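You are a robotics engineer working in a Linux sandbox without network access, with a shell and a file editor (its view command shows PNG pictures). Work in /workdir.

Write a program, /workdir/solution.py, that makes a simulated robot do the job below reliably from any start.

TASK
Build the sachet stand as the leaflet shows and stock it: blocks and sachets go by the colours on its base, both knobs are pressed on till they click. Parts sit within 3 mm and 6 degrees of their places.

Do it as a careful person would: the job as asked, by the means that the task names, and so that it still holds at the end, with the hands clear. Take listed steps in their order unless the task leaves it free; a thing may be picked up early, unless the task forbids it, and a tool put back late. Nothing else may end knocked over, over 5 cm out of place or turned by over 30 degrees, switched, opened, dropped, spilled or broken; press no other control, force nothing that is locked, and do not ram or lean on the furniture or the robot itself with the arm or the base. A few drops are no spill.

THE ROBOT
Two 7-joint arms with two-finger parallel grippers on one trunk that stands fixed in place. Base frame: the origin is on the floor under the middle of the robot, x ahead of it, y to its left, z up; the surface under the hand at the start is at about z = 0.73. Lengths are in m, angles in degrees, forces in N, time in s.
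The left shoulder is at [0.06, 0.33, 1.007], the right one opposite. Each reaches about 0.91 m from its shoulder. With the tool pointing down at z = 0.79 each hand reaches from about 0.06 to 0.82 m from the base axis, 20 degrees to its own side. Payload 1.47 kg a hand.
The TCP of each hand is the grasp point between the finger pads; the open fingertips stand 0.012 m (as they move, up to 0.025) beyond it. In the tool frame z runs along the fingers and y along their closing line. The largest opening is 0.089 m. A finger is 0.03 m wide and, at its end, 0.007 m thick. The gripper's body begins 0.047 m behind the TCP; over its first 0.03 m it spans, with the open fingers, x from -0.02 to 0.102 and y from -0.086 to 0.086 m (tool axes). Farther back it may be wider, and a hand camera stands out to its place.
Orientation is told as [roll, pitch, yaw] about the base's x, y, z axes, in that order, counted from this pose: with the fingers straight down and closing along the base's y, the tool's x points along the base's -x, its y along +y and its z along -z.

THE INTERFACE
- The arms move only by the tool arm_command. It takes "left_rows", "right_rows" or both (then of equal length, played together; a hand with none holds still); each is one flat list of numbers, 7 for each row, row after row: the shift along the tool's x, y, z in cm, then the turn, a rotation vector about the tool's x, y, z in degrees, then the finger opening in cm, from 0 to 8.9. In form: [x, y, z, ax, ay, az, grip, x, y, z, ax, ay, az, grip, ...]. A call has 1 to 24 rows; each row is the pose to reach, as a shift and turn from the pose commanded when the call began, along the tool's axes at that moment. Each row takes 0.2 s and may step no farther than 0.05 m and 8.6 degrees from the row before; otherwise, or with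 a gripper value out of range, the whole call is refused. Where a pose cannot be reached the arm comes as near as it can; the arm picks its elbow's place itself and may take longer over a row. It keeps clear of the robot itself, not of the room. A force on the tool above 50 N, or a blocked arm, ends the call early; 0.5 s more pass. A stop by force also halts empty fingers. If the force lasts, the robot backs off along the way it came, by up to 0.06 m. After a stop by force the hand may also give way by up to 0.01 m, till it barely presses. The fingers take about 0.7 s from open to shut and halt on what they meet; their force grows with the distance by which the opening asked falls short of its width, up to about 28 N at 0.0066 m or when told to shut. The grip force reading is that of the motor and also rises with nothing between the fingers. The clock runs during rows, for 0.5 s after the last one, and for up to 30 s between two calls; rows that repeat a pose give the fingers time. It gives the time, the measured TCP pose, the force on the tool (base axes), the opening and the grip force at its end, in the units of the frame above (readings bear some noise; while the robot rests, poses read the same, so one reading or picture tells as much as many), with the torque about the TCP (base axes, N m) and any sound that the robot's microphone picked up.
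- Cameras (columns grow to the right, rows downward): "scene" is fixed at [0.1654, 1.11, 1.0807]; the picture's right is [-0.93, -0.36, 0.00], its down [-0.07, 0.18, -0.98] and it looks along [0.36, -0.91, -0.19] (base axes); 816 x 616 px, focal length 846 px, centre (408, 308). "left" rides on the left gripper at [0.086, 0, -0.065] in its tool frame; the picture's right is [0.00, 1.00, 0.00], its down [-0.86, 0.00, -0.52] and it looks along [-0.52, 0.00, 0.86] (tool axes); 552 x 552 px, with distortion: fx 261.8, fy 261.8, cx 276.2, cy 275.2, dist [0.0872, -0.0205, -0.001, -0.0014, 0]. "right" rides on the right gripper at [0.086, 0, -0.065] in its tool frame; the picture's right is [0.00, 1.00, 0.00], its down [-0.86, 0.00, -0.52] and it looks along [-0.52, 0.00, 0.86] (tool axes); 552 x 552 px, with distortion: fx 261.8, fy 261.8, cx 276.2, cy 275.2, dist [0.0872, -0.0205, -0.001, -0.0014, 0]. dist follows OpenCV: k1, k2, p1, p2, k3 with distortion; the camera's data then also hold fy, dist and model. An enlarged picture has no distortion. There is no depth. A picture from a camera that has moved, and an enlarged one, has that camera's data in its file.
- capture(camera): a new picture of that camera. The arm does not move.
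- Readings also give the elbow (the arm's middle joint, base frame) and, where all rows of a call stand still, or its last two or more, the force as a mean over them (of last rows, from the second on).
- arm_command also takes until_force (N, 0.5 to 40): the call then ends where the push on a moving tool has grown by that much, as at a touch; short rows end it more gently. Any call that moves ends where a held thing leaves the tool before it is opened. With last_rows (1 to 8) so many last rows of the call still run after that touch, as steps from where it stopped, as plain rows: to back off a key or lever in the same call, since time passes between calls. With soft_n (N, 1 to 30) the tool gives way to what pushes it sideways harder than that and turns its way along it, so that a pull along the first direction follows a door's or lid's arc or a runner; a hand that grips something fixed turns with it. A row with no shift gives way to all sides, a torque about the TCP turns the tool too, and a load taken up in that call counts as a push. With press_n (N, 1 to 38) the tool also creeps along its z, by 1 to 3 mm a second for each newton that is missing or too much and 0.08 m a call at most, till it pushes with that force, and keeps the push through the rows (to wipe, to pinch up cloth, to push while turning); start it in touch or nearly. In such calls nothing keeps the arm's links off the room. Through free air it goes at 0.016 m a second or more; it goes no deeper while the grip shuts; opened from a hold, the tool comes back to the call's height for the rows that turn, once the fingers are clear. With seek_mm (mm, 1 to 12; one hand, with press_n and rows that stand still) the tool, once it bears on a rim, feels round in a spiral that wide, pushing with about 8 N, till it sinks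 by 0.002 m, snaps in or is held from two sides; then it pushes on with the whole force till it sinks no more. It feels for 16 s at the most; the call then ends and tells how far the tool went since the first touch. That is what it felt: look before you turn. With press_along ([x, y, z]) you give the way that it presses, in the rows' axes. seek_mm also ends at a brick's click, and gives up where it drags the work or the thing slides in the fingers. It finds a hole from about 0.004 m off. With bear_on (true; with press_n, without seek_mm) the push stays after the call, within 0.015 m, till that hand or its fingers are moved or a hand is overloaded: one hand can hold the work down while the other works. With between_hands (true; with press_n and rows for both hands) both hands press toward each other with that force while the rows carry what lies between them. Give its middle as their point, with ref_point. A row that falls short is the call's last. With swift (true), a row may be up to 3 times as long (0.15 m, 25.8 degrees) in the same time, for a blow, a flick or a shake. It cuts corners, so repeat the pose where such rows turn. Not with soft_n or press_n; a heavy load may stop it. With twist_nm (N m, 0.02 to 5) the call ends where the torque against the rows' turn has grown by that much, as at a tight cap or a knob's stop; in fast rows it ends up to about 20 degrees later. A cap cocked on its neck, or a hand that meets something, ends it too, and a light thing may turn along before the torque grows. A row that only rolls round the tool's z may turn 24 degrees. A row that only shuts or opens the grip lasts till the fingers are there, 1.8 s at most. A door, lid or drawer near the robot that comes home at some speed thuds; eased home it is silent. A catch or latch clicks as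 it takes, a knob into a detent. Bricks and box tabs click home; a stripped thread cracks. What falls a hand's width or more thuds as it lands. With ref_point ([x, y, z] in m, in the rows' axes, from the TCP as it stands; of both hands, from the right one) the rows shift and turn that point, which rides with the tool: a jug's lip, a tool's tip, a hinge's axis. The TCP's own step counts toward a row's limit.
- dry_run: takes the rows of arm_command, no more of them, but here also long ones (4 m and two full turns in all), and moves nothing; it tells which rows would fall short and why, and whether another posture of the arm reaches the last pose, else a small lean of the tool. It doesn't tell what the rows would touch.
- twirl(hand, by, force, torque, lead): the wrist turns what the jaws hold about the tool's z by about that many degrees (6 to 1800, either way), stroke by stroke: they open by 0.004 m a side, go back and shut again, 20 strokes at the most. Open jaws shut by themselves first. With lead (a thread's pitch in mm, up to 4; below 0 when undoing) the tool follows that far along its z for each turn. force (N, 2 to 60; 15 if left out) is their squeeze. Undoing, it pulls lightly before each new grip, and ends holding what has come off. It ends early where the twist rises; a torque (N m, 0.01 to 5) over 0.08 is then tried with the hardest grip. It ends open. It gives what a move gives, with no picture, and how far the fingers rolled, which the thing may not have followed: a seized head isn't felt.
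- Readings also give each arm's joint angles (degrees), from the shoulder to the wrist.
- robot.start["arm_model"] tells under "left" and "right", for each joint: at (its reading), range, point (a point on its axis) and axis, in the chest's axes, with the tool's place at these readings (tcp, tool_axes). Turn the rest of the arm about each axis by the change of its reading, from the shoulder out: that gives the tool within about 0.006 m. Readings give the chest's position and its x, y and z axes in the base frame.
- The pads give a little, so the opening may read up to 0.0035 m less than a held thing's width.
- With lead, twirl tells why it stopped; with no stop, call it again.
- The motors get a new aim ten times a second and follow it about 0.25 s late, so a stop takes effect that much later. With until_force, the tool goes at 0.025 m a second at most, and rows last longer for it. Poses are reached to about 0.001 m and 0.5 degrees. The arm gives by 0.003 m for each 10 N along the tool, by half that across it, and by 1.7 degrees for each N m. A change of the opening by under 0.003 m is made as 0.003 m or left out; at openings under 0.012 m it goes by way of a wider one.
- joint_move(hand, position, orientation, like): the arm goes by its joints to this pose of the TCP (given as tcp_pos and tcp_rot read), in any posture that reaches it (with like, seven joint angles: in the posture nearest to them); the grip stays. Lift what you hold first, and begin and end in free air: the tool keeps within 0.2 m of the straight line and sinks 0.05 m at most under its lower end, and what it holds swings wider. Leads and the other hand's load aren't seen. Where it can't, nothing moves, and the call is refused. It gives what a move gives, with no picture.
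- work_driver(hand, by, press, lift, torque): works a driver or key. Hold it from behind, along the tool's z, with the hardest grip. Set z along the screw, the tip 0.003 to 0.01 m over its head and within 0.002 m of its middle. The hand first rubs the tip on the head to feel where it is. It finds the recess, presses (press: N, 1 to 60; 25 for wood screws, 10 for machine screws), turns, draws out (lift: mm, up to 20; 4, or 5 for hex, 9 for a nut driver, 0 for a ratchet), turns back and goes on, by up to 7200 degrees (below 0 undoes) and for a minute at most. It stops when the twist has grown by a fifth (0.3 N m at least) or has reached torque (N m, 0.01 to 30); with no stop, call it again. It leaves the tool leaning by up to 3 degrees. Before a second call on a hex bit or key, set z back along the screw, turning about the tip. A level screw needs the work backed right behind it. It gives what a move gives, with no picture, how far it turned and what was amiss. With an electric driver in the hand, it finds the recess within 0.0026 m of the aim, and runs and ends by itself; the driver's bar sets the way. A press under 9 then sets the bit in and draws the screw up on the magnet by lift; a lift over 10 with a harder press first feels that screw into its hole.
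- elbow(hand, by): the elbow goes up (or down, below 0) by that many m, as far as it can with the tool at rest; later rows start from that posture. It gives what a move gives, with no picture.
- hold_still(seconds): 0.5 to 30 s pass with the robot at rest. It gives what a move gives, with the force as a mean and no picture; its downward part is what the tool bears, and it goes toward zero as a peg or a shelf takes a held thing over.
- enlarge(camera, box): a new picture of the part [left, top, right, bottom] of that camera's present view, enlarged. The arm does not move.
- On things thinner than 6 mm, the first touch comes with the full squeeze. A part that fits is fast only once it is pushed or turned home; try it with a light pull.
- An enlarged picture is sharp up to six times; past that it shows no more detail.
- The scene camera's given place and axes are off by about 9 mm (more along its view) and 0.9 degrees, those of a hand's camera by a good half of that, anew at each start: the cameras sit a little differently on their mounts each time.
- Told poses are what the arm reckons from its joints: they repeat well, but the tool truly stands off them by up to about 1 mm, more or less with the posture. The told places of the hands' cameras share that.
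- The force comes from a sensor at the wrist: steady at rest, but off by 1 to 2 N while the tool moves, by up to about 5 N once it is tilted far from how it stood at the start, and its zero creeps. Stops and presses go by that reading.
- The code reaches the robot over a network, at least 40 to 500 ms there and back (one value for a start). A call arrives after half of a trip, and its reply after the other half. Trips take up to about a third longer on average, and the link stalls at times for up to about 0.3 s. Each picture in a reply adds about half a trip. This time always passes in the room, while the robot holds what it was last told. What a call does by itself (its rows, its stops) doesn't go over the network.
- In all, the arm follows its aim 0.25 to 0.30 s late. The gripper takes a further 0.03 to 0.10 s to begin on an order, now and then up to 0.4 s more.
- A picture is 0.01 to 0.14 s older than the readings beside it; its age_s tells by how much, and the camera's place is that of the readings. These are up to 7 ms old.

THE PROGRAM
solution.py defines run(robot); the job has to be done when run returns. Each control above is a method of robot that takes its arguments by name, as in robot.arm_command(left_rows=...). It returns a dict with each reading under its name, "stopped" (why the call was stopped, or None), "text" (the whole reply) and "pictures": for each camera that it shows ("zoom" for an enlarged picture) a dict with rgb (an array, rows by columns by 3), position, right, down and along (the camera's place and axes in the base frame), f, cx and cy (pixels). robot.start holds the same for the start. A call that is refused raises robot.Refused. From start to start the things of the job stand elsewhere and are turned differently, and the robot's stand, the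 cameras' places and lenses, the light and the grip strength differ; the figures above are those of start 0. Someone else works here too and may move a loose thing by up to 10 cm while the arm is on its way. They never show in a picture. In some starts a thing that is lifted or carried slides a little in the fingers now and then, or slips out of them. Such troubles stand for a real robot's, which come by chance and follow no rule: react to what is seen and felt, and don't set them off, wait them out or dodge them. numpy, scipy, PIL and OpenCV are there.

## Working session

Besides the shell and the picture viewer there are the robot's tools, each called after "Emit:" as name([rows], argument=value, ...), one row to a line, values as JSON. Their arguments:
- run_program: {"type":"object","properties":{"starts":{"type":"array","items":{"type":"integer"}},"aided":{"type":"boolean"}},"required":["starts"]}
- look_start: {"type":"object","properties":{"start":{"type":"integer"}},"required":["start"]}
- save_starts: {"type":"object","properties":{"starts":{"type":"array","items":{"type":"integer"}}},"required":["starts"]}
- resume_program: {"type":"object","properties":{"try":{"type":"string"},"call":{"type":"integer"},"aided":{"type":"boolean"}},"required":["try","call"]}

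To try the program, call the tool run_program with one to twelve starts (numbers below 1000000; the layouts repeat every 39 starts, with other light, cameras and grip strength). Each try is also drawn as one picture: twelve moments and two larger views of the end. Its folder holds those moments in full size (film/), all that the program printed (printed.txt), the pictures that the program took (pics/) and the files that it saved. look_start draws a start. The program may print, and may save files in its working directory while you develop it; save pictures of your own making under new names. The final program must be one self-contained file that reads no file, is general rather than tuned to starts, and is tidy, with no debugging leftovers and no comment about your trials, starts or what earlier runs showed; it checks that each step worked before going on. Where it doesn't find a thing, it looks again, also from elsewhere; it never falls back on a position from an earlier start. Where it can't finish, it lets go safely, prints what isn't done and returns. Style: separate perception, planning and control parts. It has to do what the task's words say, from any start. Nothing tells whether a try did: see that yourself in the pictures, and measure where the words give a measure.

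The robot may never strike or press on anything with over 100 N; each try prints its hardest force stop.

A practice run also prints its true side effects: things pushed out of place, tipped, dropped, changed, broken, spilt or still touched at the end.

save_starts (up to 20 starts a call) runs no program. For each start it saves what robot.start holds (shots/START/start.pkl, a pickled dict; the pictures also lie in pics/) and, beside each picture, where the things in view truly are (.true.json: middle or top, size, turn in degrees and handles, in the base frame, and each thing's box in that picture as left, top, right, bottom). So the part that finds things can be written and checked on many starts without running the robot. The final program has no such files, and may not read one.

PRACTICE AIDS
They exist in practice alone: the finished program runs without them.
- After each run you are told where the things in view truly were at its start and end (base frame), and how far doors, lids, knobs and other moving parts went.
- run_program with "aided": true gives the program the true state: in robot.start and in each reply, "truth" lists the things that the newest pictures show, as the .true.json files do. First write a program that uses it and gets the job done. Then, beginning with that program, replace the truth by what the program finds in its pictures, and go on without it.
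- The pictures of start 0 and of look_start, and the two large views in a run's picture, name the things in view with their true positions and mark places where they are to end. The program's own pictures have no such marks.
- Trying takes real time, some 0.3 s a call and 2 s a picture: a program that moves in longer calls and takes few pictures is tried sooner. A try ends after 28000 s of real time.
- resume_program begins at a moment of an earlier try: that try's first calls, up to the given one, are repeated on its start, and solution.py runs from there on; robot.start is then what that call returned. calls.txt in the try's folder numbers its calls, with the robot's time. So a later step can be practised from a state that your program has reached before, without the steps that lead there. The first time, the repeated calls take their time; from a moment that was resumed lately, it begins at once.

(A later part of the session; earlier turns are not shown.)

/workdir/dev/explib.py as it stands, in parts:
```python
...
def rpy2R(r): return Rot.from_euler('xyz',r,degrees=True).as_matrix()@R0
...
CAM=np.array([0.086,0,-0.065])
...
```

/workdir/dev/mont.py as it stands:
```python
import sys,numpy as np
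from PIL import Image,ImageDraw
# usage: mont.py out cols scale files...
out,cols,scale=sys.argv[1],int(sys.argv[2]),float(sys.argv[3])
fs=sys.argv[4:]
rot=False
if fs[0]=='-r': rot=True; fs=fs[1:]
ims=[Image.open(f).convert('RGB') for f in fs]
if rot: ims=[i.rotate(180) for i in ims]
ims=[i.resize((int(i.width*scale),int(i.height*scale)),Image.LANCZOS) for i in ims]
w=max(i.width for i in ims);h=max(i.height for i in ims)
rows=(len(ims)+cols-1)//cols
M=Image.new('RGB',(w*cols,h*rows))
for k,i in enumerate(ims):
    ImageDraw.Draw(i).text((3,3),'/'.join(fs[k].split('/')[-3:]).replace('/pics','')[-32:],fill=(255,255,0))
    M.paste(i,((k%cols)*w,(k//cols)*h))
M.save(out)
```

```bash
cd /workdir; head -24 runs/005_start0/printed.txt | cut -c1-220; python3 - <<'E'
import pickle,sys
sys.path.insert(0,'dev')
from explib import *
np.set_printoptions(suppress=True,linewidth=200)
for e in pickle.load(open('runs/005_start0/log.pkl','rb')):
    h=e['hand'];d=e['read'];c=e['pic']
    p=np.array(d[h+'_tcp_pos']);R=rpy2R(d[h+'_tcp_rot'])
    C=np.array([c['right'],c['down'],c['along']]).T
    print(h,e['tag'],(R.T@(c['position']-p)*1000).round(1),Rot.from_matrix(R.T@C).as_euler('xyz',degrees=True).round(2),d[h+'_joint angles'] if e['tag']=='base' else (c['f'],e['box']))
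E
python3 dev/mont.py tmp/m.png 4 0.7 $(ls runs/005_start0/pics/*zoom.png | head -12)
```

```text
right t 1.8 cmd [ 0.45 -0.45  1.02] [0. 0. 0.] got [0.4494, -0.4501, 1.0206] [0.0, -0.2, 0.1] F [-0.4, 0.5, 0.0] w 0.0888 0.0 pics [] real 0.5
left t 4.1 cmd [0.587  0.039  0.9788] [ 0.  0. -0.] got [0.587, 0.0388, 0.9796] [0.0, 0.0, 0.1] F [-0.2, 0.0, 0.0] w 0.0888 0.1 pics [] real 0.6
left_grasp_force: 0.1 ["left joints allow a turn about the tool's z of: [50.0, -310.0]"]
left t 6.6 cmd [0.587  0.039  0.9788] [ 0.  0. 45.] got [0.5873, 0.039, 0.9793] [0.0, 0.0, 45.0] F [-0.1, 0.1, 0.0] w 0.0888 0.0 pics [] real 0.6
left_grasp_force: 0.0 ["left joints allow a turn about the tool's z of: [100.0, -260.0]"]
left t 9.2 cmd [0.587  0.039  0.9788] [ 0.  0. 90.] got [0.5871, 0.039, 0.9788] [0.1, 0.0, 90.0] F [0.0, 0.1, 0.1] w 0.0888 0.0 pics [] real 0.6
left_grasp_force: 0.0 ["left joints allow a turn about the tool's z of: [140.0, -220.0]"]
left t 13.9 cmd [0.587  0.039  0.9788] [  0.   0. -45.] got [0.587, 0.039, 0.9789] [-0.2, 0.1, -45.1] F [-0.1, 0.0, 0.1] w 0.0888 0.1 pics [] real 1.1
left_grasp_force: 0.1 ["left joints allow a turn about the tool's z of: [10.0, -350.0]"]
left t 15.8 cmd [0.587  0.039  0.9788] [  0.   0. -90.] got [0.5864, 0.0401, 0.9784] [-0.1, -0.2, -59.4] F [-0.1, -0.1, 0.0] w 0.0888 0.1 pics [] real 0.5
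left_joint angles: [168.6, -85.8, -59.4, 75.4, -93.7, 120.4, -175.3] ["left joints allow a turn about the tool's z of: [0.0, -350.0]"]
left t 19.6 cmd [0.4838 0.039  0.9971] [ -0. -20.  -0.] got [0.4971, -0.013, 0.9971] [-0.2, -20.2, 30.6] F [0.0, 0.4, 0.3] w 0.0888 0.0 pics [] real 0.8
left_grasp_force: 0.0 ["left joints allow a turn about the tool's z of: [100.0, -240.0]"]
left t 21.1 cmd [ 0.6114 -0.0254  0.9865] [15.  0.  0.] got [0.5594, -0.0086, 0.9921] [6.5, -11.2, 29.9] F [-0.6, -0.1, 0.8] w 0.0888 0.0 pics [] real 0.4
left_joint angles: [175.5, -60.0, -90.5, 71.1, -71.7, 106.8, -83.0] ["left joints allow a turn about the tool's z of: [90.0, -260.0]"]
left t 23.4 cmd [0.6114 0.1034 0.9865] [-15.   0.   0.] got [0.4989, 0.1042, 0.9736] [-23.7, -11.3, 29.9] F [0.2, 0.9, -0.1] w 0.0888 0.1 pics [] real 0.5
left_grasp_force: 0.1 ["left joints allow a turn about the tool's z of: [100.0, -300.0]"]
left t 25.3 cmd [0.673  0.039  0.9503] [ 0. 15.  0.] got [0.5905, 0.0766, 0.9601] [-8.4, 3.5, 27.8] F [-0.1, 0.3, 0.1] w 0.0888 0.0 pics [] real 0.4
left_grasp_force: 0.0 ["left joints allow a turn about the tool's z of: [80.0, -290.0]"]
left t 28.5 cmd [0.45 0.35 1.05] [-0.  0.  0.] got [0.2315, 0.2427, 0.9666] [-8.6, -11.3, 29.9] F [0.3, 0.7, 0.2] w 0.0888 0.2 pics [] real 0.7
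right t 32.1 cmd [0.587  0.039  0.9788] [0. 0. 0.] got [0.5868, 0.0385, 0.9788] [0.0, 0.0, 0.0] F [0.0, 0.3, -0.2] w 0.0888 0.0 pics [] real 0.9
right_grip_width: 0.0888 ["right joints allow a turn about the tool's z of: [320.0, -50.0]"]
right t 34.6 cmd [0.587  0.039  0.9788] [ 0.  0. 45.] got [0.5866, 0.0391, 0.9789] [0.1, -0.1, 45.1] F [-0.2, 0.2, -0.2] w 0.0888 0.1 pics [] real 0.6
right_grip_width: 0.0888 ["right joints allow a turn about the tool's z of: [360.0, -10.0]"]
left base [ 85.8   0.8 -63.5] [-31.14   0.04  90.05] [168.4, -39.8, -119.3, 78.5, -34.4, 81.1, -131.6]
left basez [ 85.8   0.9 -63.5] [-31.15   0.04  90.04] (502.0, [128, 122, 423, 267])
left base [ 85.1   0.1 -63.5] [-31.14   0.1   89.96] [168.6, -39.8, -119.6, 78.3, -34.3, 81.2, -86.7]
left basez [ 85.1   0.1 -63.4] [-31.14   0.11  89.98] (508.4, [125, 14, 403, 314])
left base [ 85.6  -0.6 -63.5] [-31.24  -0.02  89.96] [168.9, -39.5, -120.1, 78.5, -33.9, 81.0, -41.9]
left basez [ 85.6  -0.6 -63.6] [-31.24  -0.02  89.97] (546.1, [183, 31, 368, 309])
left base [ 86.6   0.8 -63.6] [-31.09   0.06  89.96] [162.5, -53.5, -99.3, 76.6, -52.3, 90.7, -168.7]
left basez [ 86.6   0.8 -63.6] [-31.09   0.06  89.95] (509.9, [149, 15, 427, 314])
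left base [ 86.8   0.5 -63.8] [-31.07   0.07  90.06] [168.6, -85.8, -59.4, 75.4, -93.7, 120.4, -175.3]
left basez [ 86.8   0.5 -63.7] [-31.03   0.08  90.04] (485.3, [168, 3, 421, 318])
left base [ 86.    0.7 -63.3] [-31.14   0.01  90.03] [172.5, -82.2, -62.1, 95.8, -99.3, 126.0, -67.5]
left basez [ 86.    0.7 -63.3] [-31.13   0.01  90.04] (575.4, [145, 69, 401, 277])
left base [ 85.4   0.7 -63.6] [-31.13  -0.02  89.94] [175.5, -60.0, -90.5, 71.1, -71.7, 106.8, -83.0]
left basez [ 85.7   0.7 -63.8] [-31.12  -0.05  89.98] (541.0, [130, 41, 403, 283])
left base [ 85.8   1.  -64. ] [-31.11   0.01  89.98] [120.7, -76.3, -68.1, 130.5, -81.9, 76.7, -76.2]
left basez [ 85.6   1.  -63.9] [-31.11   0.02  89.97] (569.3, [166, 50, 425, 298])
left base [ 85.6   0.6 -63.7] [-31.18   0.08  90.04] [147.7, -71.2, -80.0, 89.0, -67.3, 91.5, -91.6]
left basez [ 85.5   0.6 -63.7] [-31.19   0.07  90.03] (486.8, [133, 37, 438, 314])
right base [ 86.2  -0.4 -65.6] [-31.15   0.04  89.97] [4.4, 48.4, 57.7, 62.2, -39.3, 87.5, -127.2]
right basez [ 86.2  -0.4 -65.8] [-31.16   0.05  89.97] (500.3, [128, 122, 424, 267])
right base [ 86.4  -0.4 -65.5] [-31.2    0.04  90.07] [2.1, 51.8, 65.1, 61.8, -45.4, 89.9, -169.9]
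right basez [ 86.4  -0.5 -65.4] [-31.2    0.04  90.09] (508.4, [124, 14, 402, 314])
right base [ 86.2   0.  -65.7] [-31.14  -0.02  89.93] [10.2, 43.3, 43.8, 62.7, -28.5, 84.0, -41.7]
right basez [ 86.2  -0.1 -65.7] [-31.14  -0.02  89.92] (546.5, [183, 30, 369, 308])
right base [ 86.   -0.3 -65.8] [-31.09  -0.    90.  ] [6.6, 45.9, 51.9, 62.6, -34.6, 85.7, -83.9]
right basez [ 86.   -0.3 -65.8] [-31.1   -0.    90.01] (509.9, [148, 15, 426, 314])
right base [ 86.6  -0.6 -65.3] [-31.11   0.02  90.04] [0.5, 74.7, 105.1, 59.2, -84.1, 110.6, -175.5]
right basez [ 86.4   0.1 -65.6] [-31.09  -0.02  90.  ] (487.0, [131, 4, 386, 318])
right base [ 85.9  -0.4 -65.7] [-31.09   0.07  89.98] [4.5, 66.4, 99.3, 77.3, -87.6, 112.2, -67.5]
right basez [ 85.9  -0.4 -65.7] [-31.08   0.07  89.96] (572.9, [152, 65, 409, 277])
right base [ 86.1  -0.2 -65.7] [-31.08  -0.04  89.99] [-27.8, 83.1, 113.2, 95.0, -83.9, 97.4, -78.4]
right basez [ 86.3   0.  -66. ] [-31.08  -0.05  89.99] (526.4, [122, 7, 403, 292])
right base [ 85.7   0.1 -65.2] [-31.17   0.07  90.01] [20.0, 69.6, 94.4, 25.6, -85.4, 113.7, -100.9]
right basez [ 85.9   0.4 -64.7] [-31.18   0.06  89.96] (503.6, [137, 0, 431, 287])
right base [ 85.8   0.2 -65.6] [-31.07   0.06  90.  ] [-17.9, 85.2, 109.1, 67.2, -76.3, 99.8, -95.9]
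right basez [ 85.8   0.2 -65.5] [-31.07   0.04  90.01] (462.4, [102, 7, 424, 313])
```

View /workdir/tmp/m.png

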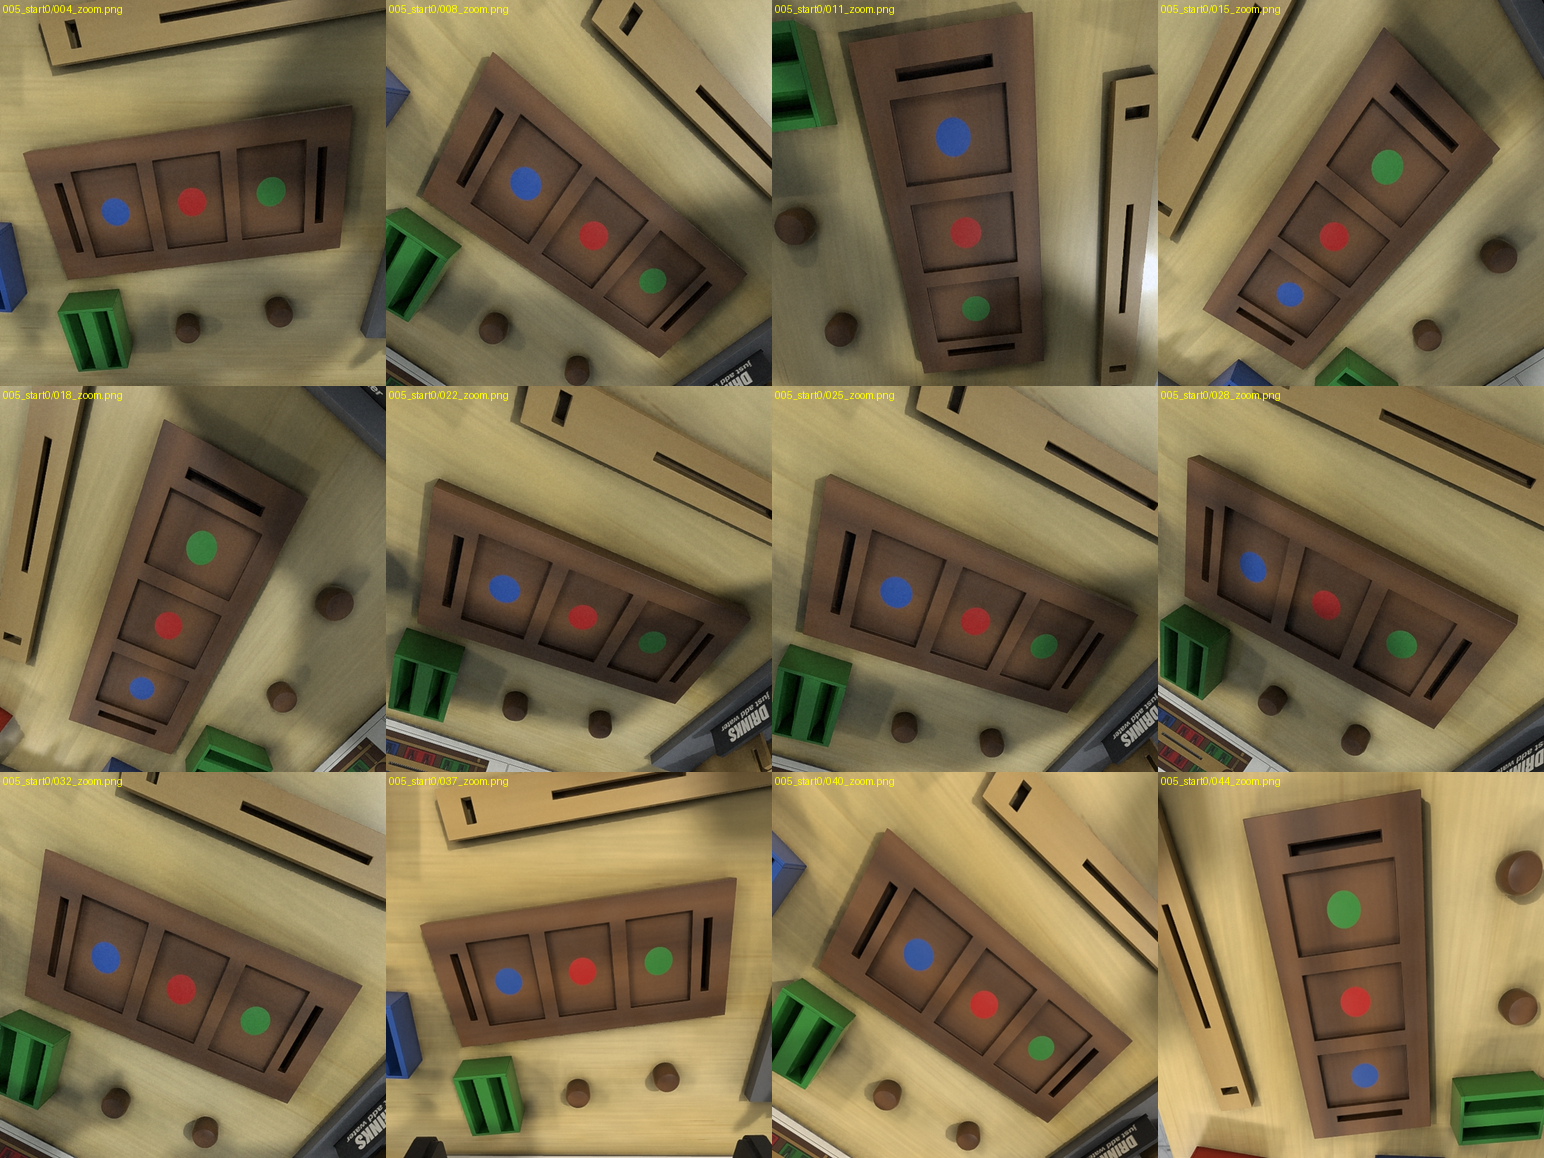

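```bash
cd /workdir; cat > dev/ba.py <<'E'
import pickle,sys,cv2,numpy as np
sys.path.insert(0,'dev')
from explib import *
from scipy.optimize import least_squares
np.set_printoptions(suppress=True,linewidth=200,precision=2)
log=pickle.load(open('runs/005_start0/log.pkl','rb'))
def dots(rgb):
    f=rgb.astype(float); s=f.sum(2)+1; out=[]
    r,g,b=f[...,0]/s,f[...,1]/s,f[...,2]/s
    for m in (b>0.45,r>0.6,g>0.42):
        n,l,st,c=cv2.connectedComponentsWithStats(m.astype(np.uint8)); best=None
        for i in range(1,n):
            if st[i,4]<300: continue
            cs=max(cv2.findContours((l==i).astype(np.uint8),0,1)[0],key=len)[:,0].astype(np.float32)
            e=cv2.fitEllipse(cs); a=np.pi*e[1][0]*e[1][1]/4
            if abs(a/st[i,4]-.95)<.07 and st[i,4]<3000 and min(e[1])/max(e[1])>.6 and abs(cv2.arcLength(cs,True)**2/4/np.pi/a-1.1)<.2: best=c[i]
        out.append(best)
    return out
Rc=Rot.from_euler('xyz',[-31.13,0,90],degrees=True).as_matrix()
for hand in('left','right'):
  for mode in ('cam','tcp'):
    V=[]
    for e in log:
        if e['hand']!=hand or e['tag']!='basez': continue
        c=e['pic'];d=e['read'];D=dots(c['rgb'])
        if any(x is None for x in D): continue
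        C=np.array([c['right'],c['down'],c['along']]).T; P=c['position']
        if mode=='tcp':
            R=C@Rc.T; P=np.array(d[hand+'_tcp_pos'])+R@CAM
        V.append((C,P,c,np.array(D)))
    def res(x):
        o=[];dR=Rot.from_rotvec(x[3:6],degrees=True).as_matrix()
        X=np.array([[x[6]+k*x[9]*np.cos(np.radians(x[8])),x[7]+k*x[9]*np.sin(np.radians(x[8])),x[10]] for k in(1,0,-1)])/1000
        for C,P,c,D in V:
            q=(X-(P+C@x[:3]/1000))@(C@dR); uv=q[:,:2]/q[:,2:]*c['f']+[c['cx']-.5,c['cy']-.5]
            o.append(((uv-D)*q[:,2:]/c['f']*1000).ravel())
        return np.concatenate(o+[[(x[10]-741)*1.0]])
    s=least_squares(res,[0,0,0,0,0,0,587,39,-83,64,741.])
    print(hand,mode,len(V),s.x,'rms',np.sqrt(np.mean(s.fun**2)).round(3))
    print(s.fun[:-1].reshape(-1,3,2).mean(1).T)
E
python3 dev/ba.py
```

```text
left cam 7 [  2.92  -5.73  16.74  -0.15  -0.3   -0.49 586.55  39.76 -82.11  64.04 740.64] rms 0.174
[[ 0.13  0.05 -0.02  0.    0.03 -0.16 -0.03]
 [-0.21  0.09  0.02  0.07 -0.15  0.25 -0.08]]
left tcp 7 [  3.05  -4.05  16.15   0.21  -0.48   0.08 586.29  38.79 -82.74  64.45 740.91] rms 0.155
[[ 0.12  0.19 -0.18 -0.04  0.    0.   -0.09]
 [-0.11  0.12 -0.01 -0.08 -0.06  0.27 -0.12]]
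right cam 9 [ -4.51   1.03   1.61  -0.22   0.25   0.12 587.33  38.77 -82.24  65.35 741.06] rms 0.137
[[ 0.09 -0.01 -0.05  0.14 -0.08 -0.11  0.11  0.05 -0.14]
 [ 0.05 -0.09  0.12  0.02  0.07 -0.13  0.22 -0.16 -0.09]]
right tcp 9 [ -3.17   0.85  -0.06  -0.32  -0.25   0.95 587.22  39.01 -83.2   65.51 741.24] rms 0.169
[[ 0.09 -0.32 -0.08 -0.03  0.27 -0.02 -0.1   0.3  -0.12]
 [ 0.09 -0.05 -0.05  0.05 -0.04  0.01  0.03 -0.09  0.04]]
```

```bash
cd /workdir; mkdir -p src; cat > src/10_geometry.py <<'E'
# ----------------------------------------------------------------------------
# Geometry.  Lengths are in millimetres, angles in degrees, poses are 4x4.
# ----------------------------------------------------------------------------

def pose(xyz=(0, 0, 0), yaw=0.0, pitch=0.0, roll=0.0):
    T = np.eye(4)
    T[:3, :3] = Rotation.from_euler("xyz", [roll, pitch, yaw], degrees=True).as_matrix()
    T[:3, 3] = xyz
    return T


def shift(x=0.0, y=0.0, z=0.0):
    T = np.eye(4)
    T[:3, 3] = x, y, z
    return T


def twist(v):
    """The pose made of a shift v[:3] and a rotation vector v[3:]."""
    T = shift(*v[:3])
    T[:3, :3] = cv2.Rodrigues(np.radians(np.asarray(v[3:], float)))[0]
    return T


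def untwist(T):
    return np.r_[T[:3, 3], Rotation.from_matrix(T[:3, :3]).as_rotvec(degrees=True)]


def inv(T):
    out = np.eye(4)
    out[:3, :3] = T[:3, :3].T
    out[:3, 3] = -T[:3, :3].T @ T[:3, 3]
    return out


def apply(T, points):
    return np.asarray(points, float) @ T[:3, :3].T + T[:3, 3]


def gap(A, B):
    """Distance and angle between two poses."""
    v = untwist(inv(A) @ B)
    return np.linalg.norm(v[:3]), np.linalg.norm(v[3:])


def blend(A, B, s):
    return A @ twist(s * untwist(inv(A) @ B))


def heading(T):
    return np.degrees(np.arctan2(T[1, 0], T[0, 0]))


def lean(T):
    return np.degrees(np.arccos(np.clip(T[2, 2], -1, 1)))


def wrap(angle, period=360.0):
    return (angle + period / 2) % period - period / 2


def unit(v):
    v = np.asarray(v, float)
    return v / np.maximum(np.linalg.norm(v, axis=-1, keepdims=True), 1e-12)


def box(x0, x1, y0, y1, z0, z1):
    return np.array(list(itertools.product((x0, x1), (y0, y1), (z0, z1))), float)


def loop(corners):
    corners = np.asarray(corners, float)
    return list(zip(corners, np.roll(corners, -1, axis=0)))


def rectangle(x, y, half_x, half_y, z):
    return np.array([(x + a * half_x, y + b * half_y, z) for a, b in ((1, 1), (-1, 1), (-1, -1), (1, -1))])


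def circle(x, y, radius, z, n=20):
    a = np.arange(n) * 2 * np.pi / n
    return np.c_[x + radius * np.cos(a), y + radius * np.sin(a), np.full(n, z)]


def frustum_edges(top, bottom):
    return loop(top) + loop(bottom) + list(zip(top, bottom))


class Shape:
    """A rigid part: convex solids, which hide and collide, and edges, which show in pictures."""

    def __init__(self, solids, edges=(), step=3.0):
        self.solids = [np.asarray(s, float) for s in solids]
        self.corners = np.vstack(self.solids)
        faces = [np.unique(ConvexHull(s).equations.round(6), axis=0) for s in self.solids]
        most = max(len(f) for f in faces)
        self.planes = np.array([f[np.arange(most) % len(f)] for f in faces])
        points, tangents, owners = [np.zeros((0, 3))], [np.zeros((0, 3))], [np.zeros(0, int)]
        for k, (a, b) in enumerate(edges):
            n = max(1, int(round(np.linalg.norm(b - a) / step)))
            points.append(a + (np.arange(n)[:, None] + 0.5) / n * (b - a))
            tangents.append(np.tile(unit(b - a), (n, 1)))
            owners.append(np.full(n, k))
        self.points, self.tangents, self.owners = map(np.concatenate, (points, tangents, owners))

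    def outline(self, eye):
        """Edge points and their directions as seen from eye (all in the part's frame)."""
        return self.points, self.tangents

    def distance(self, points):
        """How far points lie outside the part (at least); negative inside."""
        d = np.einsum("nk,mpk->nmp", points, self.planes[..., :3]) + self.planes[..., 3]
        return d.max(2).min(1)

    def hides(self, points, eye, margin=-0.25):
        """Which points the part, grown by margin, hides from eye."""
        a = np.einsum("nk,mpk->nmp", points, self.planes[..., :3]) + self.planes[..., 3] - margin
        slope = self.planes[..., :3] @ eye + self.planes[..., 3] - margin - a
        t = -a / np.where(np.abs(slope) < 1e-9, 1e-9, slope)
        enter = np.where(slope <= -1e-9, t, 0.0).max(2).clip(0, None)
        leave = np.where(slope > -1e-9, t, 1.0).min(2).clip(None, 1)
        return (leave > enter).any(1)
E
cat > src/00_head.py <<'E'
import itertools

import cv2
import numpy as np
from scipy import ndimage
from scipy.spatial import ConvexHull
from scipy.spatial.transform import Rotation

E
cat > dev/ortho0.py <<'E'
import pickle,sys,cv2,numpy as np
from scipy.spatial.transform import Rotation as Rot
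log=pickle.load(open('runs/005_start0/log.pkl','rb'))
e=[e for e in log if e['hand']=='right' and e['tag']=='basez'][3];c=e['pic']
x=np.array([-4.51,1.03,1.61,-.22,.25,.12])
C=np.array([c['right'],c['down'],c['along']]).T; P=c['position']*1000+C@x[:3]; C=C@Rot.from_rotvec(x[3:],degrees=True).as_matrix()
S=5
u,v=np.meshgrid(np.arange(-140*S,140*S)/S,np.arange(-70*S,70*S)/S)
a=np.radians(-82.24)
X=np.stack([587.33+u*np.cos(a)-v*np.sin(a),38.77+u*np.sin(a)+v*np.cos(a),746+0*u],-1)
q=(X-P)@C; uv=(q[...,:2]/q[...,2:]*c['f']+[c['cx']-.5,c['cy']-.5]).astype(np.float32)
im=cv2.remap(c['rgb'],uv,None,cv2.INTER_CUBIC)
for k in range(-130,131,10): cv2.putText(im,str(k),((k+140)*S-12,12),0,.4,(255,255,255)); im[14:40,(k+140)*S]=255; im[70*S-10:70*S+10,(k+140)*S]=255
for k in range(-60,61,10): cv2.putText(im,str(k),(0,(k+70)*S+4),0,.4,(255,255,255)); im[(k+70)*S,25:60]=255;im[(k+70)*S,140*S-10:140*S+10]=255
cv2.imwrite('tmp/m.png',im[...,::-1])
E
python3 dev/ortho0.py
```

```text
(no output)
```

View /workdir/tmp/m.png

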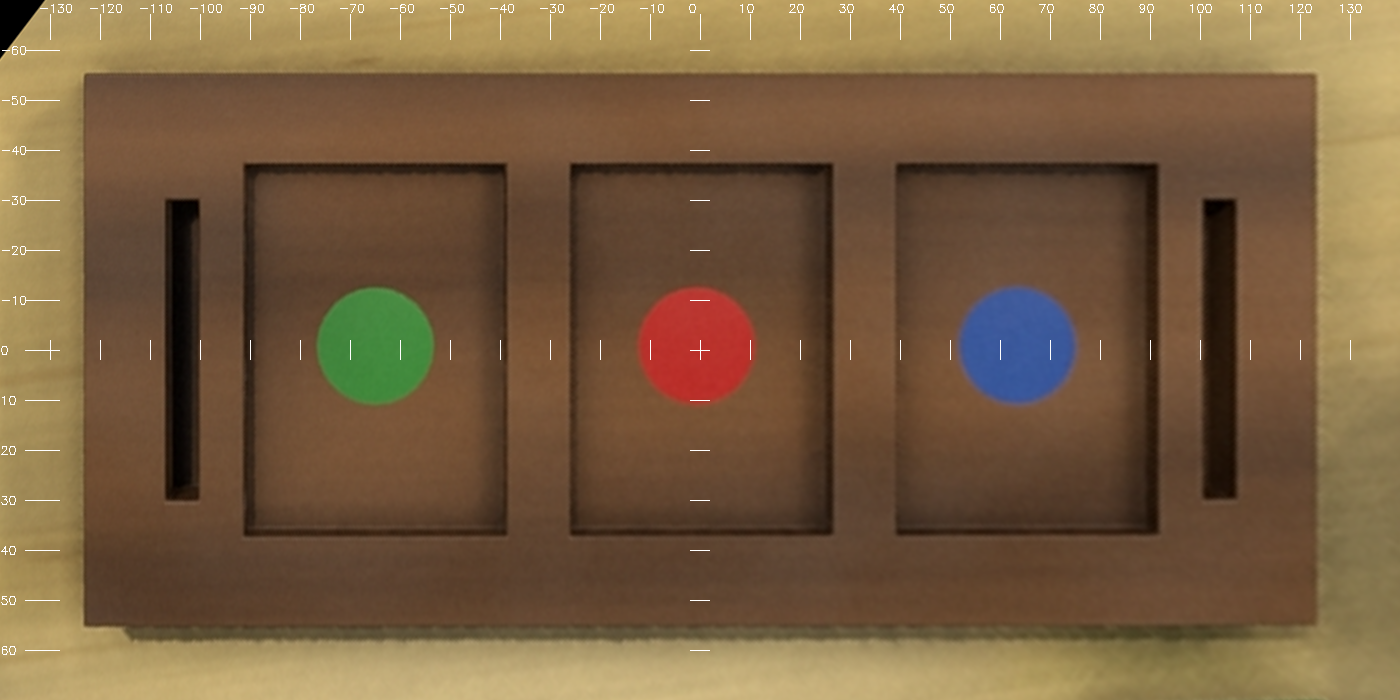

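```bash
cd /workdir; cat > src/30_edges.py <<'E'
# ----------------------------------------------------------------------------
# Perception, part 1: cameras, and fitting the parts' edges to pictures.
# ----------------------------------------------------------------------------

class Frame:
    """A pose under estimation, with a prior of the given spread about where it began."""

    def __init__(self, T=None, spread=(0,) * 6):
        self.prior = np.eye(4) if T is None else T.copy()
        self.T = self.prior.copy()
        self.spread = np.array(spread, float)
        self.error = self.spread.copy()


class Body(Frame):
    """A part in a fit.  Its edges are sought unless it only stands in the way."""

    def __init__(self, shape, T, spread=(0,) * 6, sought=True):
        super().__init__(T, spread)
        self.shape, self.sought = shape, sought
        self.seen = self.matched = 0

    @property
    def support(self):
        return self.matched / max(self.seen, 1)


class View:
    """A picture and its camera: the told place, corrected for the mount and for the arm's own error."""

    def __init__(self, picture, mount, screens=(), play=(0,) * 6):
        self.rgb = np.ascontiguousarray(picture["rgb"])
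        self.size = np.array(self.rgb.shape[1::-1])
        self.focal = np.array([picture["f"], picture.get("fy", picture["f"])], float)
        self.centre = np.array([picture["cx"], picture["cy"]]) - 0.5
        self.dist = np.asarray(picture.get("dist", np.zeros(5)), float)
        self.told = shift(*(1000 * np.asarray(picture["position"])))
        axes = np.array([picture["right"], picture["down"], picture["along"]]).T
        self.told[:3, :3] = Rotation.from_matrix(axes).as_matrix()
        self.mount, self.play, self.screens = mount, Frame(None, play), list(screens)
        self.tone = cv2.GaussianBlur(np.log(self.rgb.astype(np.float32) + 14), (0, 0), 0.8)
        self.grain = 1.5 * float(np.median(np.abs(np.diff(self.tone, axis=1)).mean(2))) + 0.001

    @property
    def T(self):
        return self.told @ self.mount.T @ self.play.T

    def pixels(self, local):
        """Pixels of points given in the camera's frame; far outside the picture where they are out of sight."""
        n = local[..., :2] / np.maximum(local[..., 2:], 1.0)
        r2 = (n ** 2).sum(-1, keepdims=True)
        k1, k2, p1, p2, k3 = self.dist
        skew = 2 * n * (n @ [p2, p1])[..., None] + r2 * [p2, p1]
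        bent = n * (1 + r2 * (k1 + r2 * (k2 + r2 * k3))) + skew
        return np.where(r2 < 3.5, bent, n * 10) * self.focal + self.centre

    def project(self, points):
        return self.pixels(apply(inv(self.T), points))

    def rays(self, pixels):
        K = np.array([[self.focal[0], 0, self.centre[0]], [0, self.focal[1], self.centre[1]], [0, 0, 1]])
        n = cv2.undistortPoints(np.asarray(pixels, float).reshape(-1, 1, 2), K, self.dist)[:, 0]
        return np.c_[n, np.ones(len(n))] @ self.T[:3, :3].T

    def on_level(self, pixels, z):
        rays, eye = self.rays(pixels), self.T[:3, 3]
        return eye + rays * ((z - eye[2]) / rays[:, 2:])

    def inside(self, pixels, border=2):
        return ((pixels > border) & (pixels < self.size - 1 - border)).all(-1)

    def shows(self, points, bodies=(), own=None):
        """Which points are in the picture, hidden neither by the grippers nor by the bodies."""
        shown = self.inside(self.project(points))
        eye = self.T[:3, 3]
        for other in [*bodies, *self.screens]:
            back = inv(other.T)
            rest = np.flatnonzero(shown)
            margin = -0.25 if other is own or other.sought else 1.0
            shown[rest] = ~other.shape.hides(apply(back, points[rest]), apply(back, eye), margin)
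        return shown


def lookup(image, pixels):
    """Interpolated values of the image at an (a, b, 2) array of pixels."""
    return cv2.remap(image, pixels.astype(np.float32), None, cv2.INTER_LINEAR, borderMode=cv2.BORDER_REPLICATE)


class Trace:
    """The edge points of one body in one view, and the steps of tone found across them."""

    def __init__(self, view, body, bodies, reach):
        self.view, self.body = view, body
        points, tangents = body.shape.outline(apply(inv(body.T), view.T[:3, 3]))
        world = apply(body.T, points)
        depth = apply(inv(view.T), world)[:, 2]
        pixels = view.project(world)
        along = view.project(apply(body.T, points + 0.5 * tangents)) - pixels
        zoom = view.focal[0] / np.maximum(depth, 1.0)
        keep = view.shows(world, bodies, body) & (np.linalg.norm(along, axis=1) > 0.12 * zoom)
        self.points, self.origin, self.zoom = points[keep], pixels[keep], zoom[keep]
        self.count = len(self.points)
        if not self.count:
            return
        along = unit(along[keep])
        self.normals = np.c_[-along[:, 1], along[:, 0]]
        self.half = int(np.clip(reach * np.median(self.zoom), 3, 80)) + 3
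        across = np.arange(-self.half - 1, self.half + 2)
        lines = self.origin[:, None] + across[:, None] * self.normals[:, None]
        tone = np.mean([lookup(view.tone, lines + s * along[:, None]) for s in (-3, -1.5, 0, 1.5, 3)], axis=0)
        slope = np.sqrt((((tone[:, 2:] - tone[:, :-2]) / 2) ** 2).mean(2)) * view.inside(lines[:, 1:-1], 1)
        left, middle, right = slope[:, :-2], slope[:, 1:-1], slope[:, 2:]
        peak = np.where((middle > left) & (middle >= right), middle, 0)
        best = np.argsort(-peak, axis=1)[:, :8]
        left, middle, right, peak = (np.take_along_axis(a, best, 1) for a in (left, middle, right, peak))
        self.steps = best + 1 - self.half + (right - left) / np.maximum(4 * middle - 2 * left - 2 * right, 1e-9)
        near = ndimage.maximum_filter1d(slope, 9, axis=1)[:, 1:-1]
        contrast = (peak / np.maximum(np.take_along_axis(near, best, 1), 1e-9)) ** 0.7
        excess = np.clip(peak - 1.2 * view.grain, 0, None)
        self.strength = contrast * excess / (excess + 2.0 * view.grain + 0.004)

    def offsets(self):
        """Where the edge points now fall along their search lines, and how that changes with the frames."""
        relative = inv(self.view.T) @ self.body.T
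        local = apply(relative, self.points)
        pixels = self.view.pixels(local)
        g = np.stack([((self.view.pixels(local + 0.01 * e) - pixels) * self.normals).sum(1) / 0.01
                      for e in np.eye(3)], axis=1)
        own = g @ relative[:3, :3]
        by_body = np.c_[own, np.radians(np.cross(self.points, own))]
        by_camera = -np.c_[g, np.radians(np.cross(local, g))]
        return ((pixels - self.origin) * self.normals).sum(1), by_body, by_camera

    def match(self, offsets, width):
        """The way from each point to its most likely step of tone, in pixels, and the trust in that."""
        ways = self.steps - offsets[:, None]
        trust = self.strength * np.exp(-0.5 * (ways / self.width(width)[:, None]) ** 2)
        best = trust.argmax(1)[:, None]
        return np.take_along_axis(ways, best, 1)[:, 0], np.take_along_axis(trust, best, 1)[:, 0]

    def width(self, millimetres):
        return np.hypot(millimetres * self.zoom, 0.6)

    def scores(self, moves, width):
        """How well the edges would fit if the points were moved by each row of moves (pixels)."""
        line = np.arange(-2 * self.half, 2 * self.half + 1) / 2
        table = (self.strength[:, :, None] * np.exp(
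            -0.5 * ((self.steps[:, :, None] - line) / self.width(width)[:, None, None]) ** 2)).max(1)
        table[:, [0, -1]] = 0
        index = np.clip(np.rint(2 * moves + 2 * self.half).astype(np.int32), 0, len(line) - 1)
        return table[np.arange(self.count), index].sum(1)


def trace_all(views, bodies, reach, only=None):
    traces = [Trace(v, b, bodies, reach) for v in views for b in bodies if b.sought and only in (None, b)]
    return [t for t in traces if t.count]


def hunt(views, bodies, body, spans, rounds=3, draws=4000):
    """Search widely for the body's pose, within spans (shifts and turns about its own axes)."""
    spans = np.array(spans, float)
    radius = np.linalg.norm(body.shape.points, axis=1).mean()
    size = max(spans[:3].max(), np.radians(spans[3:].max()) * radius)
    traces = trace_all(views, bodies, 1.6 * size, body)
    if not traces:
        return
    slopes = [t.offsets()[1] for t in traces]
    random = np.random.default_rng(0)
    leaders, scale = np.zeros((1, 6)), 1.0
    for _ in range(rounds):
        tries = leaders[random.integers(len(leaders), size=draws)] + scale * spans * random.uniform(-1, 1, (draws, 6))
        tries = np.vstack([leaders, tries.clip(-spans, spans)])
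        width = max(0.15 * scale * size, 0.25)
        score = sum(t.scores(tries @ s.T, width) for t, s in zip(traces, slopes))
        score = score * (1 - 0.01 * ((tries / np.maximum(spans, 1e-9)) ** 2).sum(1))
        leaders = tries[np.argsort(-score)[:draws // 200]]
        scale *= 0.35
    body.T = body.T @ twist(leaders[0])


def refine(views, bodies, widths=(0.8, 0.4, 0.2)):
    """Adjust all free frames together, so that the bodies' edges lie on the pictures' steps of tone."""
    frames = [*bodies, *(v.mount for v in views), *(v.play for v in views)]
    frames = [f for f in dict.fromkeys(frames) if f.spread.any()]
    columns = {f: slice(6 * k, 6 * k + 6) for k, f in enumerate(frames)}
    stiffness = np.concatenate([1 / np.maximum(f.spread, 1e-4) ** 2 for f in frames] + [np.zeros(0)])
    for width in widths:
        traces = trace_all(views, bodies, 3 * width)
        for _ in range(4 if frames else 0):
            H = np.diag(stiffness)
            g = -stiffness * np.concatenate([untwist(inv(f.prior) @ f.T) for f in frames])
            for trace in traces:
                offsets, by_body, by_camera = trace.offsets()
                ways, trust = trace.match(offsets, width)
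                J = np.zeros((trace.count, len(g)))
                for frame, slope in ((trace.body, by_body), (trace.view.mount, by_camera),
                                     (trace.view.play, by_camera)):
                    if frame in columns:
                        J[:, columns[frame]] = slope
                weighted = J.T * (trust / (2 * trace.width(width)) ** 2)
                H += weighted @ J
                g += weighted @ ways
            covariance = np.linalg.inv(H)
            for frame in frames:
                frame.T = frame.T @ twist((covariance @ g)[columns[frame]])
                frame.error = np.sqrt(np.diag(covariance)[columns[frame]])
    for body in bodies:
        body.seen = body.matched = 0
    for trace in traces:
        trace.body.seen += trace.count
        trace.body.matched += int((trace.match(trace.offsets()[0], 0.3)[1] > 0.2).sum())
E
cat > dev/tools.py <<'E'
import glob,pickle,sys,os,json,time
def load(upto='99'):
    src=''.join(open(f).read()+'\n\n' for f in sorted(glob.glob('/workdir/src/*.py')) if os.path.basename(f)[:2]<=upto)
    return src
exec(compile(load(os.environ.get('UPTO','99')),'src','exec'),globals())
np.set_printoptions(suppress=True,linewidth=200,precision=2)
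def overlay(view,bodies,scale=1,gain=1.0):
    im=cv2.resize(np.clip(view.rgb*gain,0,255).astype(np.uint8),None,fx=scale,fy=scale,interpolation=cv2.INTER_CUBIC)
    for t in trace_all([view],bodies,1.0):
        w,tr=t.match(t.offsets()[0],0.3)
        for p,k in zip(t.origin,tr):
            q=((p+.5)*scale-.5)
            cv2.circle(im,(int(q[0]*8),int(q[1]*8)),7,(0,255,255) if k>0.2 else (255,0,255),-1,cv2.LINE_AA,3)
    return im
def sheet(ims,cols,path='tmp/m.png',scale=1):
    ims=[cv2.resize(i,None,fx=scale,fy=scale,interpolation=cv2.INTER_AREA) if scale!=1 else i for i in ims]
    h=max(i.shape[0] for i in ims);w=max(i.shape[1] for i in ims);r=(len(ims)+cols-1)//cols
    M=np.zeros((h*r,w*cols,3),np.uint8)
    for k,i in enumerate(ims): M[k//cols*h:k//cols*h+i.shape[0],k%cols*w:k%cols*w+i.shape[1]]=i
    cv2.imwrite(path,M[...,::-1])
def fit_dims(make,dims,free,views,T,others=(),widths=(0.8,0.5,0.3,0.2,0.2),spread=(5,5,0.01,0.01,0.01,5)):
    """fit named dimensions of a shape together with its pose; cameras fixed"""
    dims=dict(dims); body=Body(make(**dims),T,spread)
    for width in widths:
        for it in range(2):
            body.shape=make(**dims); rows=[];rhs=[]
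            for t in trace_all(views,[body,*others],3*width,body):
                o,bb,bc=t.offsets(); ways,trust=t.match(o,width)
                eye=apply(inv(body.T),t.view.T[:3,3])
                P0=body.shape.outline(eye)[0]
                from scipy.spatial import cKDTree
                idx=cKDTree(P0).query(t.points)[1]; cols=[]
                for k in free:
                    P1=make(**{**dims,k:dims[k]+1e-4}).outline(eye)[0]
                    if len(P1)!=len(P0): P1=2*P0-make(**{**dims,k:dims[k]-1e-4}).outline(eye)[0]
                    cols.append((((P1-P0)[idx]/1e-4)*bb[:,:3]).sum(1))
                w=np.sqrt(trust)/t.width(width)/2
                rows.append(np.c_[bb,np.array(cols).T.reshape(t.count,-1)]*w[:,None]); rhs.append(ways*w)
            A=np.vstack(rows);b=np.concatenate(rhs); st=np.r_[1/np.array(spread,float)**2,np.full(len(free),.3)]
            C=np.linalg.inv(A.T@A+np.diag(st)); g=A.T@b; g[:6]-=st[:6]*untwist(inv(body.prior)@body.T); x=C@g
            body.T=body.T@twist(x[:6])
            for k,d in zip(free,x[6:]): dims[k]+=d
    body.shape=make(**dims)
    print('pose',body.T[:3,3],heading(body.T).round(2),'lean',lean(body.T).round(2),' '.join(f'{k}={dims[k]:.2f}±{s:.2f}' for k,s in zip(free,np.sqrt(np.diag(C))[6:])))
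    return dims,body
E
cat > dev/t1.py <<'E'
from tools import *
log=pickle.load(open('runs/005_start0/log.pkl','rb'))
def make(L=125,W=56,H=16,px=26.6,py=37.6,pitch=66,sx=105,sw=3.5,sl=30.5,floor=11,r=12):
    edges=frustum_edges(rectangle(0,0,L,W,H),rectangle(0,0,L,W,0))
    for k in(-1,0,1): edges+=loop(rectangle(k*pitch,0,px,py,H))+loop(circle(k*pitch,0,r,floor,40))
    for k in(-1,1): edges+=loop(rectangle(k*sx,0,sw,sl,H))
    return Shape([box(-L,L,-W,W,0,floor),box(-L,L,W-10,W,0,H),box(-L,L,-W,10-W,0,H),box(L-10,L,-W,W,0,H),box(-L,10-L,-W,W,0,H)],edges)
dims=dict(L=125,W=56,H=16,px=26.6,py=37.6,pitch=66,sx=105,sw=3.5,sl=30.5,floor=11,r=12)
Rc=Rotation.from_euler('xyz',[-31.13,0,90],degrees=True).as_matrix()
for hand in('left','right'):
  for mode in('cam','tcp'):
    mount=Frame(twist([3,-5,10,0,0,0] if hand=='left' else [-4,1,0,0,0,0]),(8,8,8,1,1,1)); views=[];full=[]
    for e in log:
        if e['hand']!=hand: continue
        v=View(e['pic'],mount,play=(0.3,0.3,0.3,.03,.03,.03))
        if mode=='tcp': v.told[:3,3]=np.array(e['read'][hand+'_tcp_pos'])*1000+v.told[:3,:3]@Rc.T@[86,0,-65]
        (views if e['tag']=='basez' else full).append(v)
    base=Body(make(**dims),pose((587,39,730),-82.5),(5,5,.01,.01,.01,5))
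    t=time.time();refine(views,[base],(3,2,1,.5,.3,.2));
    print(hand,mode,untwist(mount.T),mount.error,base.T[:3,3],heading(base.T).round(2),base.support,round(time.time()-t,2))
    print(np.array([untwist(v.play.T) for v in views]).T)
    d,b=fit_dims(make,dims,['L','W','px','py','pitch','sx','sw','sl','floor','r'],views,base.T)
    if mode=='cam':
        for v,z in zip(full[:4],views):
            v.mount=Frame(mount.T); v.play=Frame(z.play.T,(0,0,0,1,1,0)); refine([v],[Body(b.shape,b.T)]); print('full-zoom',untwist(inv(z.play.T)@v.play.T)[3:5]*262/57.3,end=' ')
        print()
sheet([overlay(v,[base]) for v in views[:6]],3)
E
python3 dev/t1.py
```

```text
left cam [ 1.89 -0.31  7.52  0.36 -0.22 -0.09] [0.51 0.31 0.14 0.05 0.13 0.16] [586.39  39.61 730.  ] -82.48 0.9233102253032929 0.44
[[ 0.09  0.03  0.08  0.08  0.04 -0.09  0.1  -0.33 -0.  ]
 [-0.24 -0.15 -0.13  0.06  0.02  0.37  0.07  0.29 -0.28]
 [-0.14 -0.09  0.23  0.02 -0.14  0.06 -0.02  0.06  0.01]
 [ 0.02  0.01  0.01 -0.01 -0.   -0.02 -0.01 -0.02  0.02]
 [ 0.01 -0.    0.    0.    0.01 -0.   -0.   -0.02  0.  ]
 [ 0.01  0.01  0.   -0.   -0.01 -0.01  0.    0.   -0.  ]]
pose [586.36  39.61 730.  ] -82.49 lean 0.0 L=124.88±0.04 W=55.89±0.03 px=26.75±0.02 py=37.73±0.03 pitch=65.96±0.03 sx=105.05±0.03 sw=3.39±0.03 sl=30.29±0.10 floor=11.42±0.10 r=11.95±0.03
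full-zoom [ 0.06 -0.03] full-zoom [ 0.03 -0.07] full-zoom [ 0.02 -0.15] full-zoom [ 0.07 -0.04] 
left tcp [ 1.84 -1.26  8.55  0.36 -0.22 -0.09] [0.51 0.31 0.14 0.05 0.13 0.16] [586.07  38.67 730.  ] -82.49 0.9227325245522819 0.4
[[ 0.1  -0.05 -0.08  0.15 -0.15 -0.09  0.12 -0.03  0.03]
 [-0.16 -0.06 -0.16  0.07  0.01  0.11  0.11  0.27 -0.17]
 [-0.01  0.15  0.09  0.14 -0.08 -0.03 -0.27 -0.06  0.07]
 [ 0.01  0.    0.01 -0.01 -0.   -0.01 -0.   -0.02  0.02]
 [ 0.01 -0.   -0.    0.01 -0.   -0.   -0.   -0.    0.01]
 [ 0.01  0.01 -0.   -0.   -0.02 -0.01  0.    0.    0.  ]]
pose [586.03  38.66 730.  ] -82.49 lean 0.0 L=124.88±0.04 W=55.89±0.03 px=26.75±0.02 py=37.73±0.03 pitch=65.96±0.03 sx=105.05±0.03 sw=3.39±0.03 sl=30.29±0.10 floor=11.43±0.10 r=11.95±0.03
right cam [-3.42  1.37 -2.   -0.31  0.01  0.19] [0.48 0.31 0.15 0.05 0.13 0.17] [587.18  38.77 730.  ] -82.42 0.9345512082853855 0.44
[[ 0.07  0.03 -0.03  0.12 -0.08  0.04  0.06  0.01 -0.22]
 [-0.14 -0.13  0.06 -0.08 -0.   -0.07  0.24 -0.03  0.14]
 [ 0.07  0.05 -0.11 -0.09  0.19 -0.12 -0.04  0.08 -0.02]
 [ 0.01  0.01 -0.    0.   -0.    0.   -0.01 -0.   -0.01]
 [ 0.    0.01 -0.    0.01 -0.    0.01 -0.    0.   -0.01]
 [ 0.    0.    0.   -0.01 -0.01  0.    0.01 -0.01 -0.  ]]
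pose [587.14  38.77 730.  ] -82.42 lean 0.0 L=124.94±0.03 W=55.86±0.02 px=26.74±0.02 py=37.74±0.03 pitch=65.96±0.03 sx=105.06±0.03 sw=3.35±0.03 sl=30.26±0.10 floor=11.38±0.11 r=11.95±0.03
full-zoom [ 0.01 -0.06] full-zoom [-0.   -0.05] full-zoom [ 0.08 -0.04] full-zoom [-0.   -0.04] 
right tcp [-3.03  1.34 -2.64 -0.33 -0.11  0.37] [0.48 0.31 0.15 0.05 0.13 0.17] [587.04  38.96 730.  ] -82.63 0.9352704257767549 0.4
[[-0.01 -0.25 -0.12 -0.1   0.14 -0.02  0.04  0.35 -0.02]
 [-0.06 -0.14  0.04 -0.   -0.08  0.06  0.2  -0.18  0.16]
 [-0.12  0.11 -0.27 -0.21  0.16 -0.15 -0.38  0.67  0.17]
 [ 0.01  0.02 -0.   -0.    0.   -0.   -0.01 -0.   -0.01]
 [-0.   -0.01 -0.01 -0.01  0.01 -0.   -0.    0.02 -0.  ]
 [ 0.   -0.01 -0.   -0.01 -0.   -0.    0.01  0.    0.  ]]
pose [587.01  38.96 730.  ] -82.63 lean 0.0 L=124.94±0.03 W=55.87±0.02 px=26.74±0.02 py=37.74±0.03 pitch=65.96±0.03 sx=105.06±0.03 sw=3.35±0.03 sl=30.26±0.10 floor=11.39±0.11 r=11.95±0.03
```

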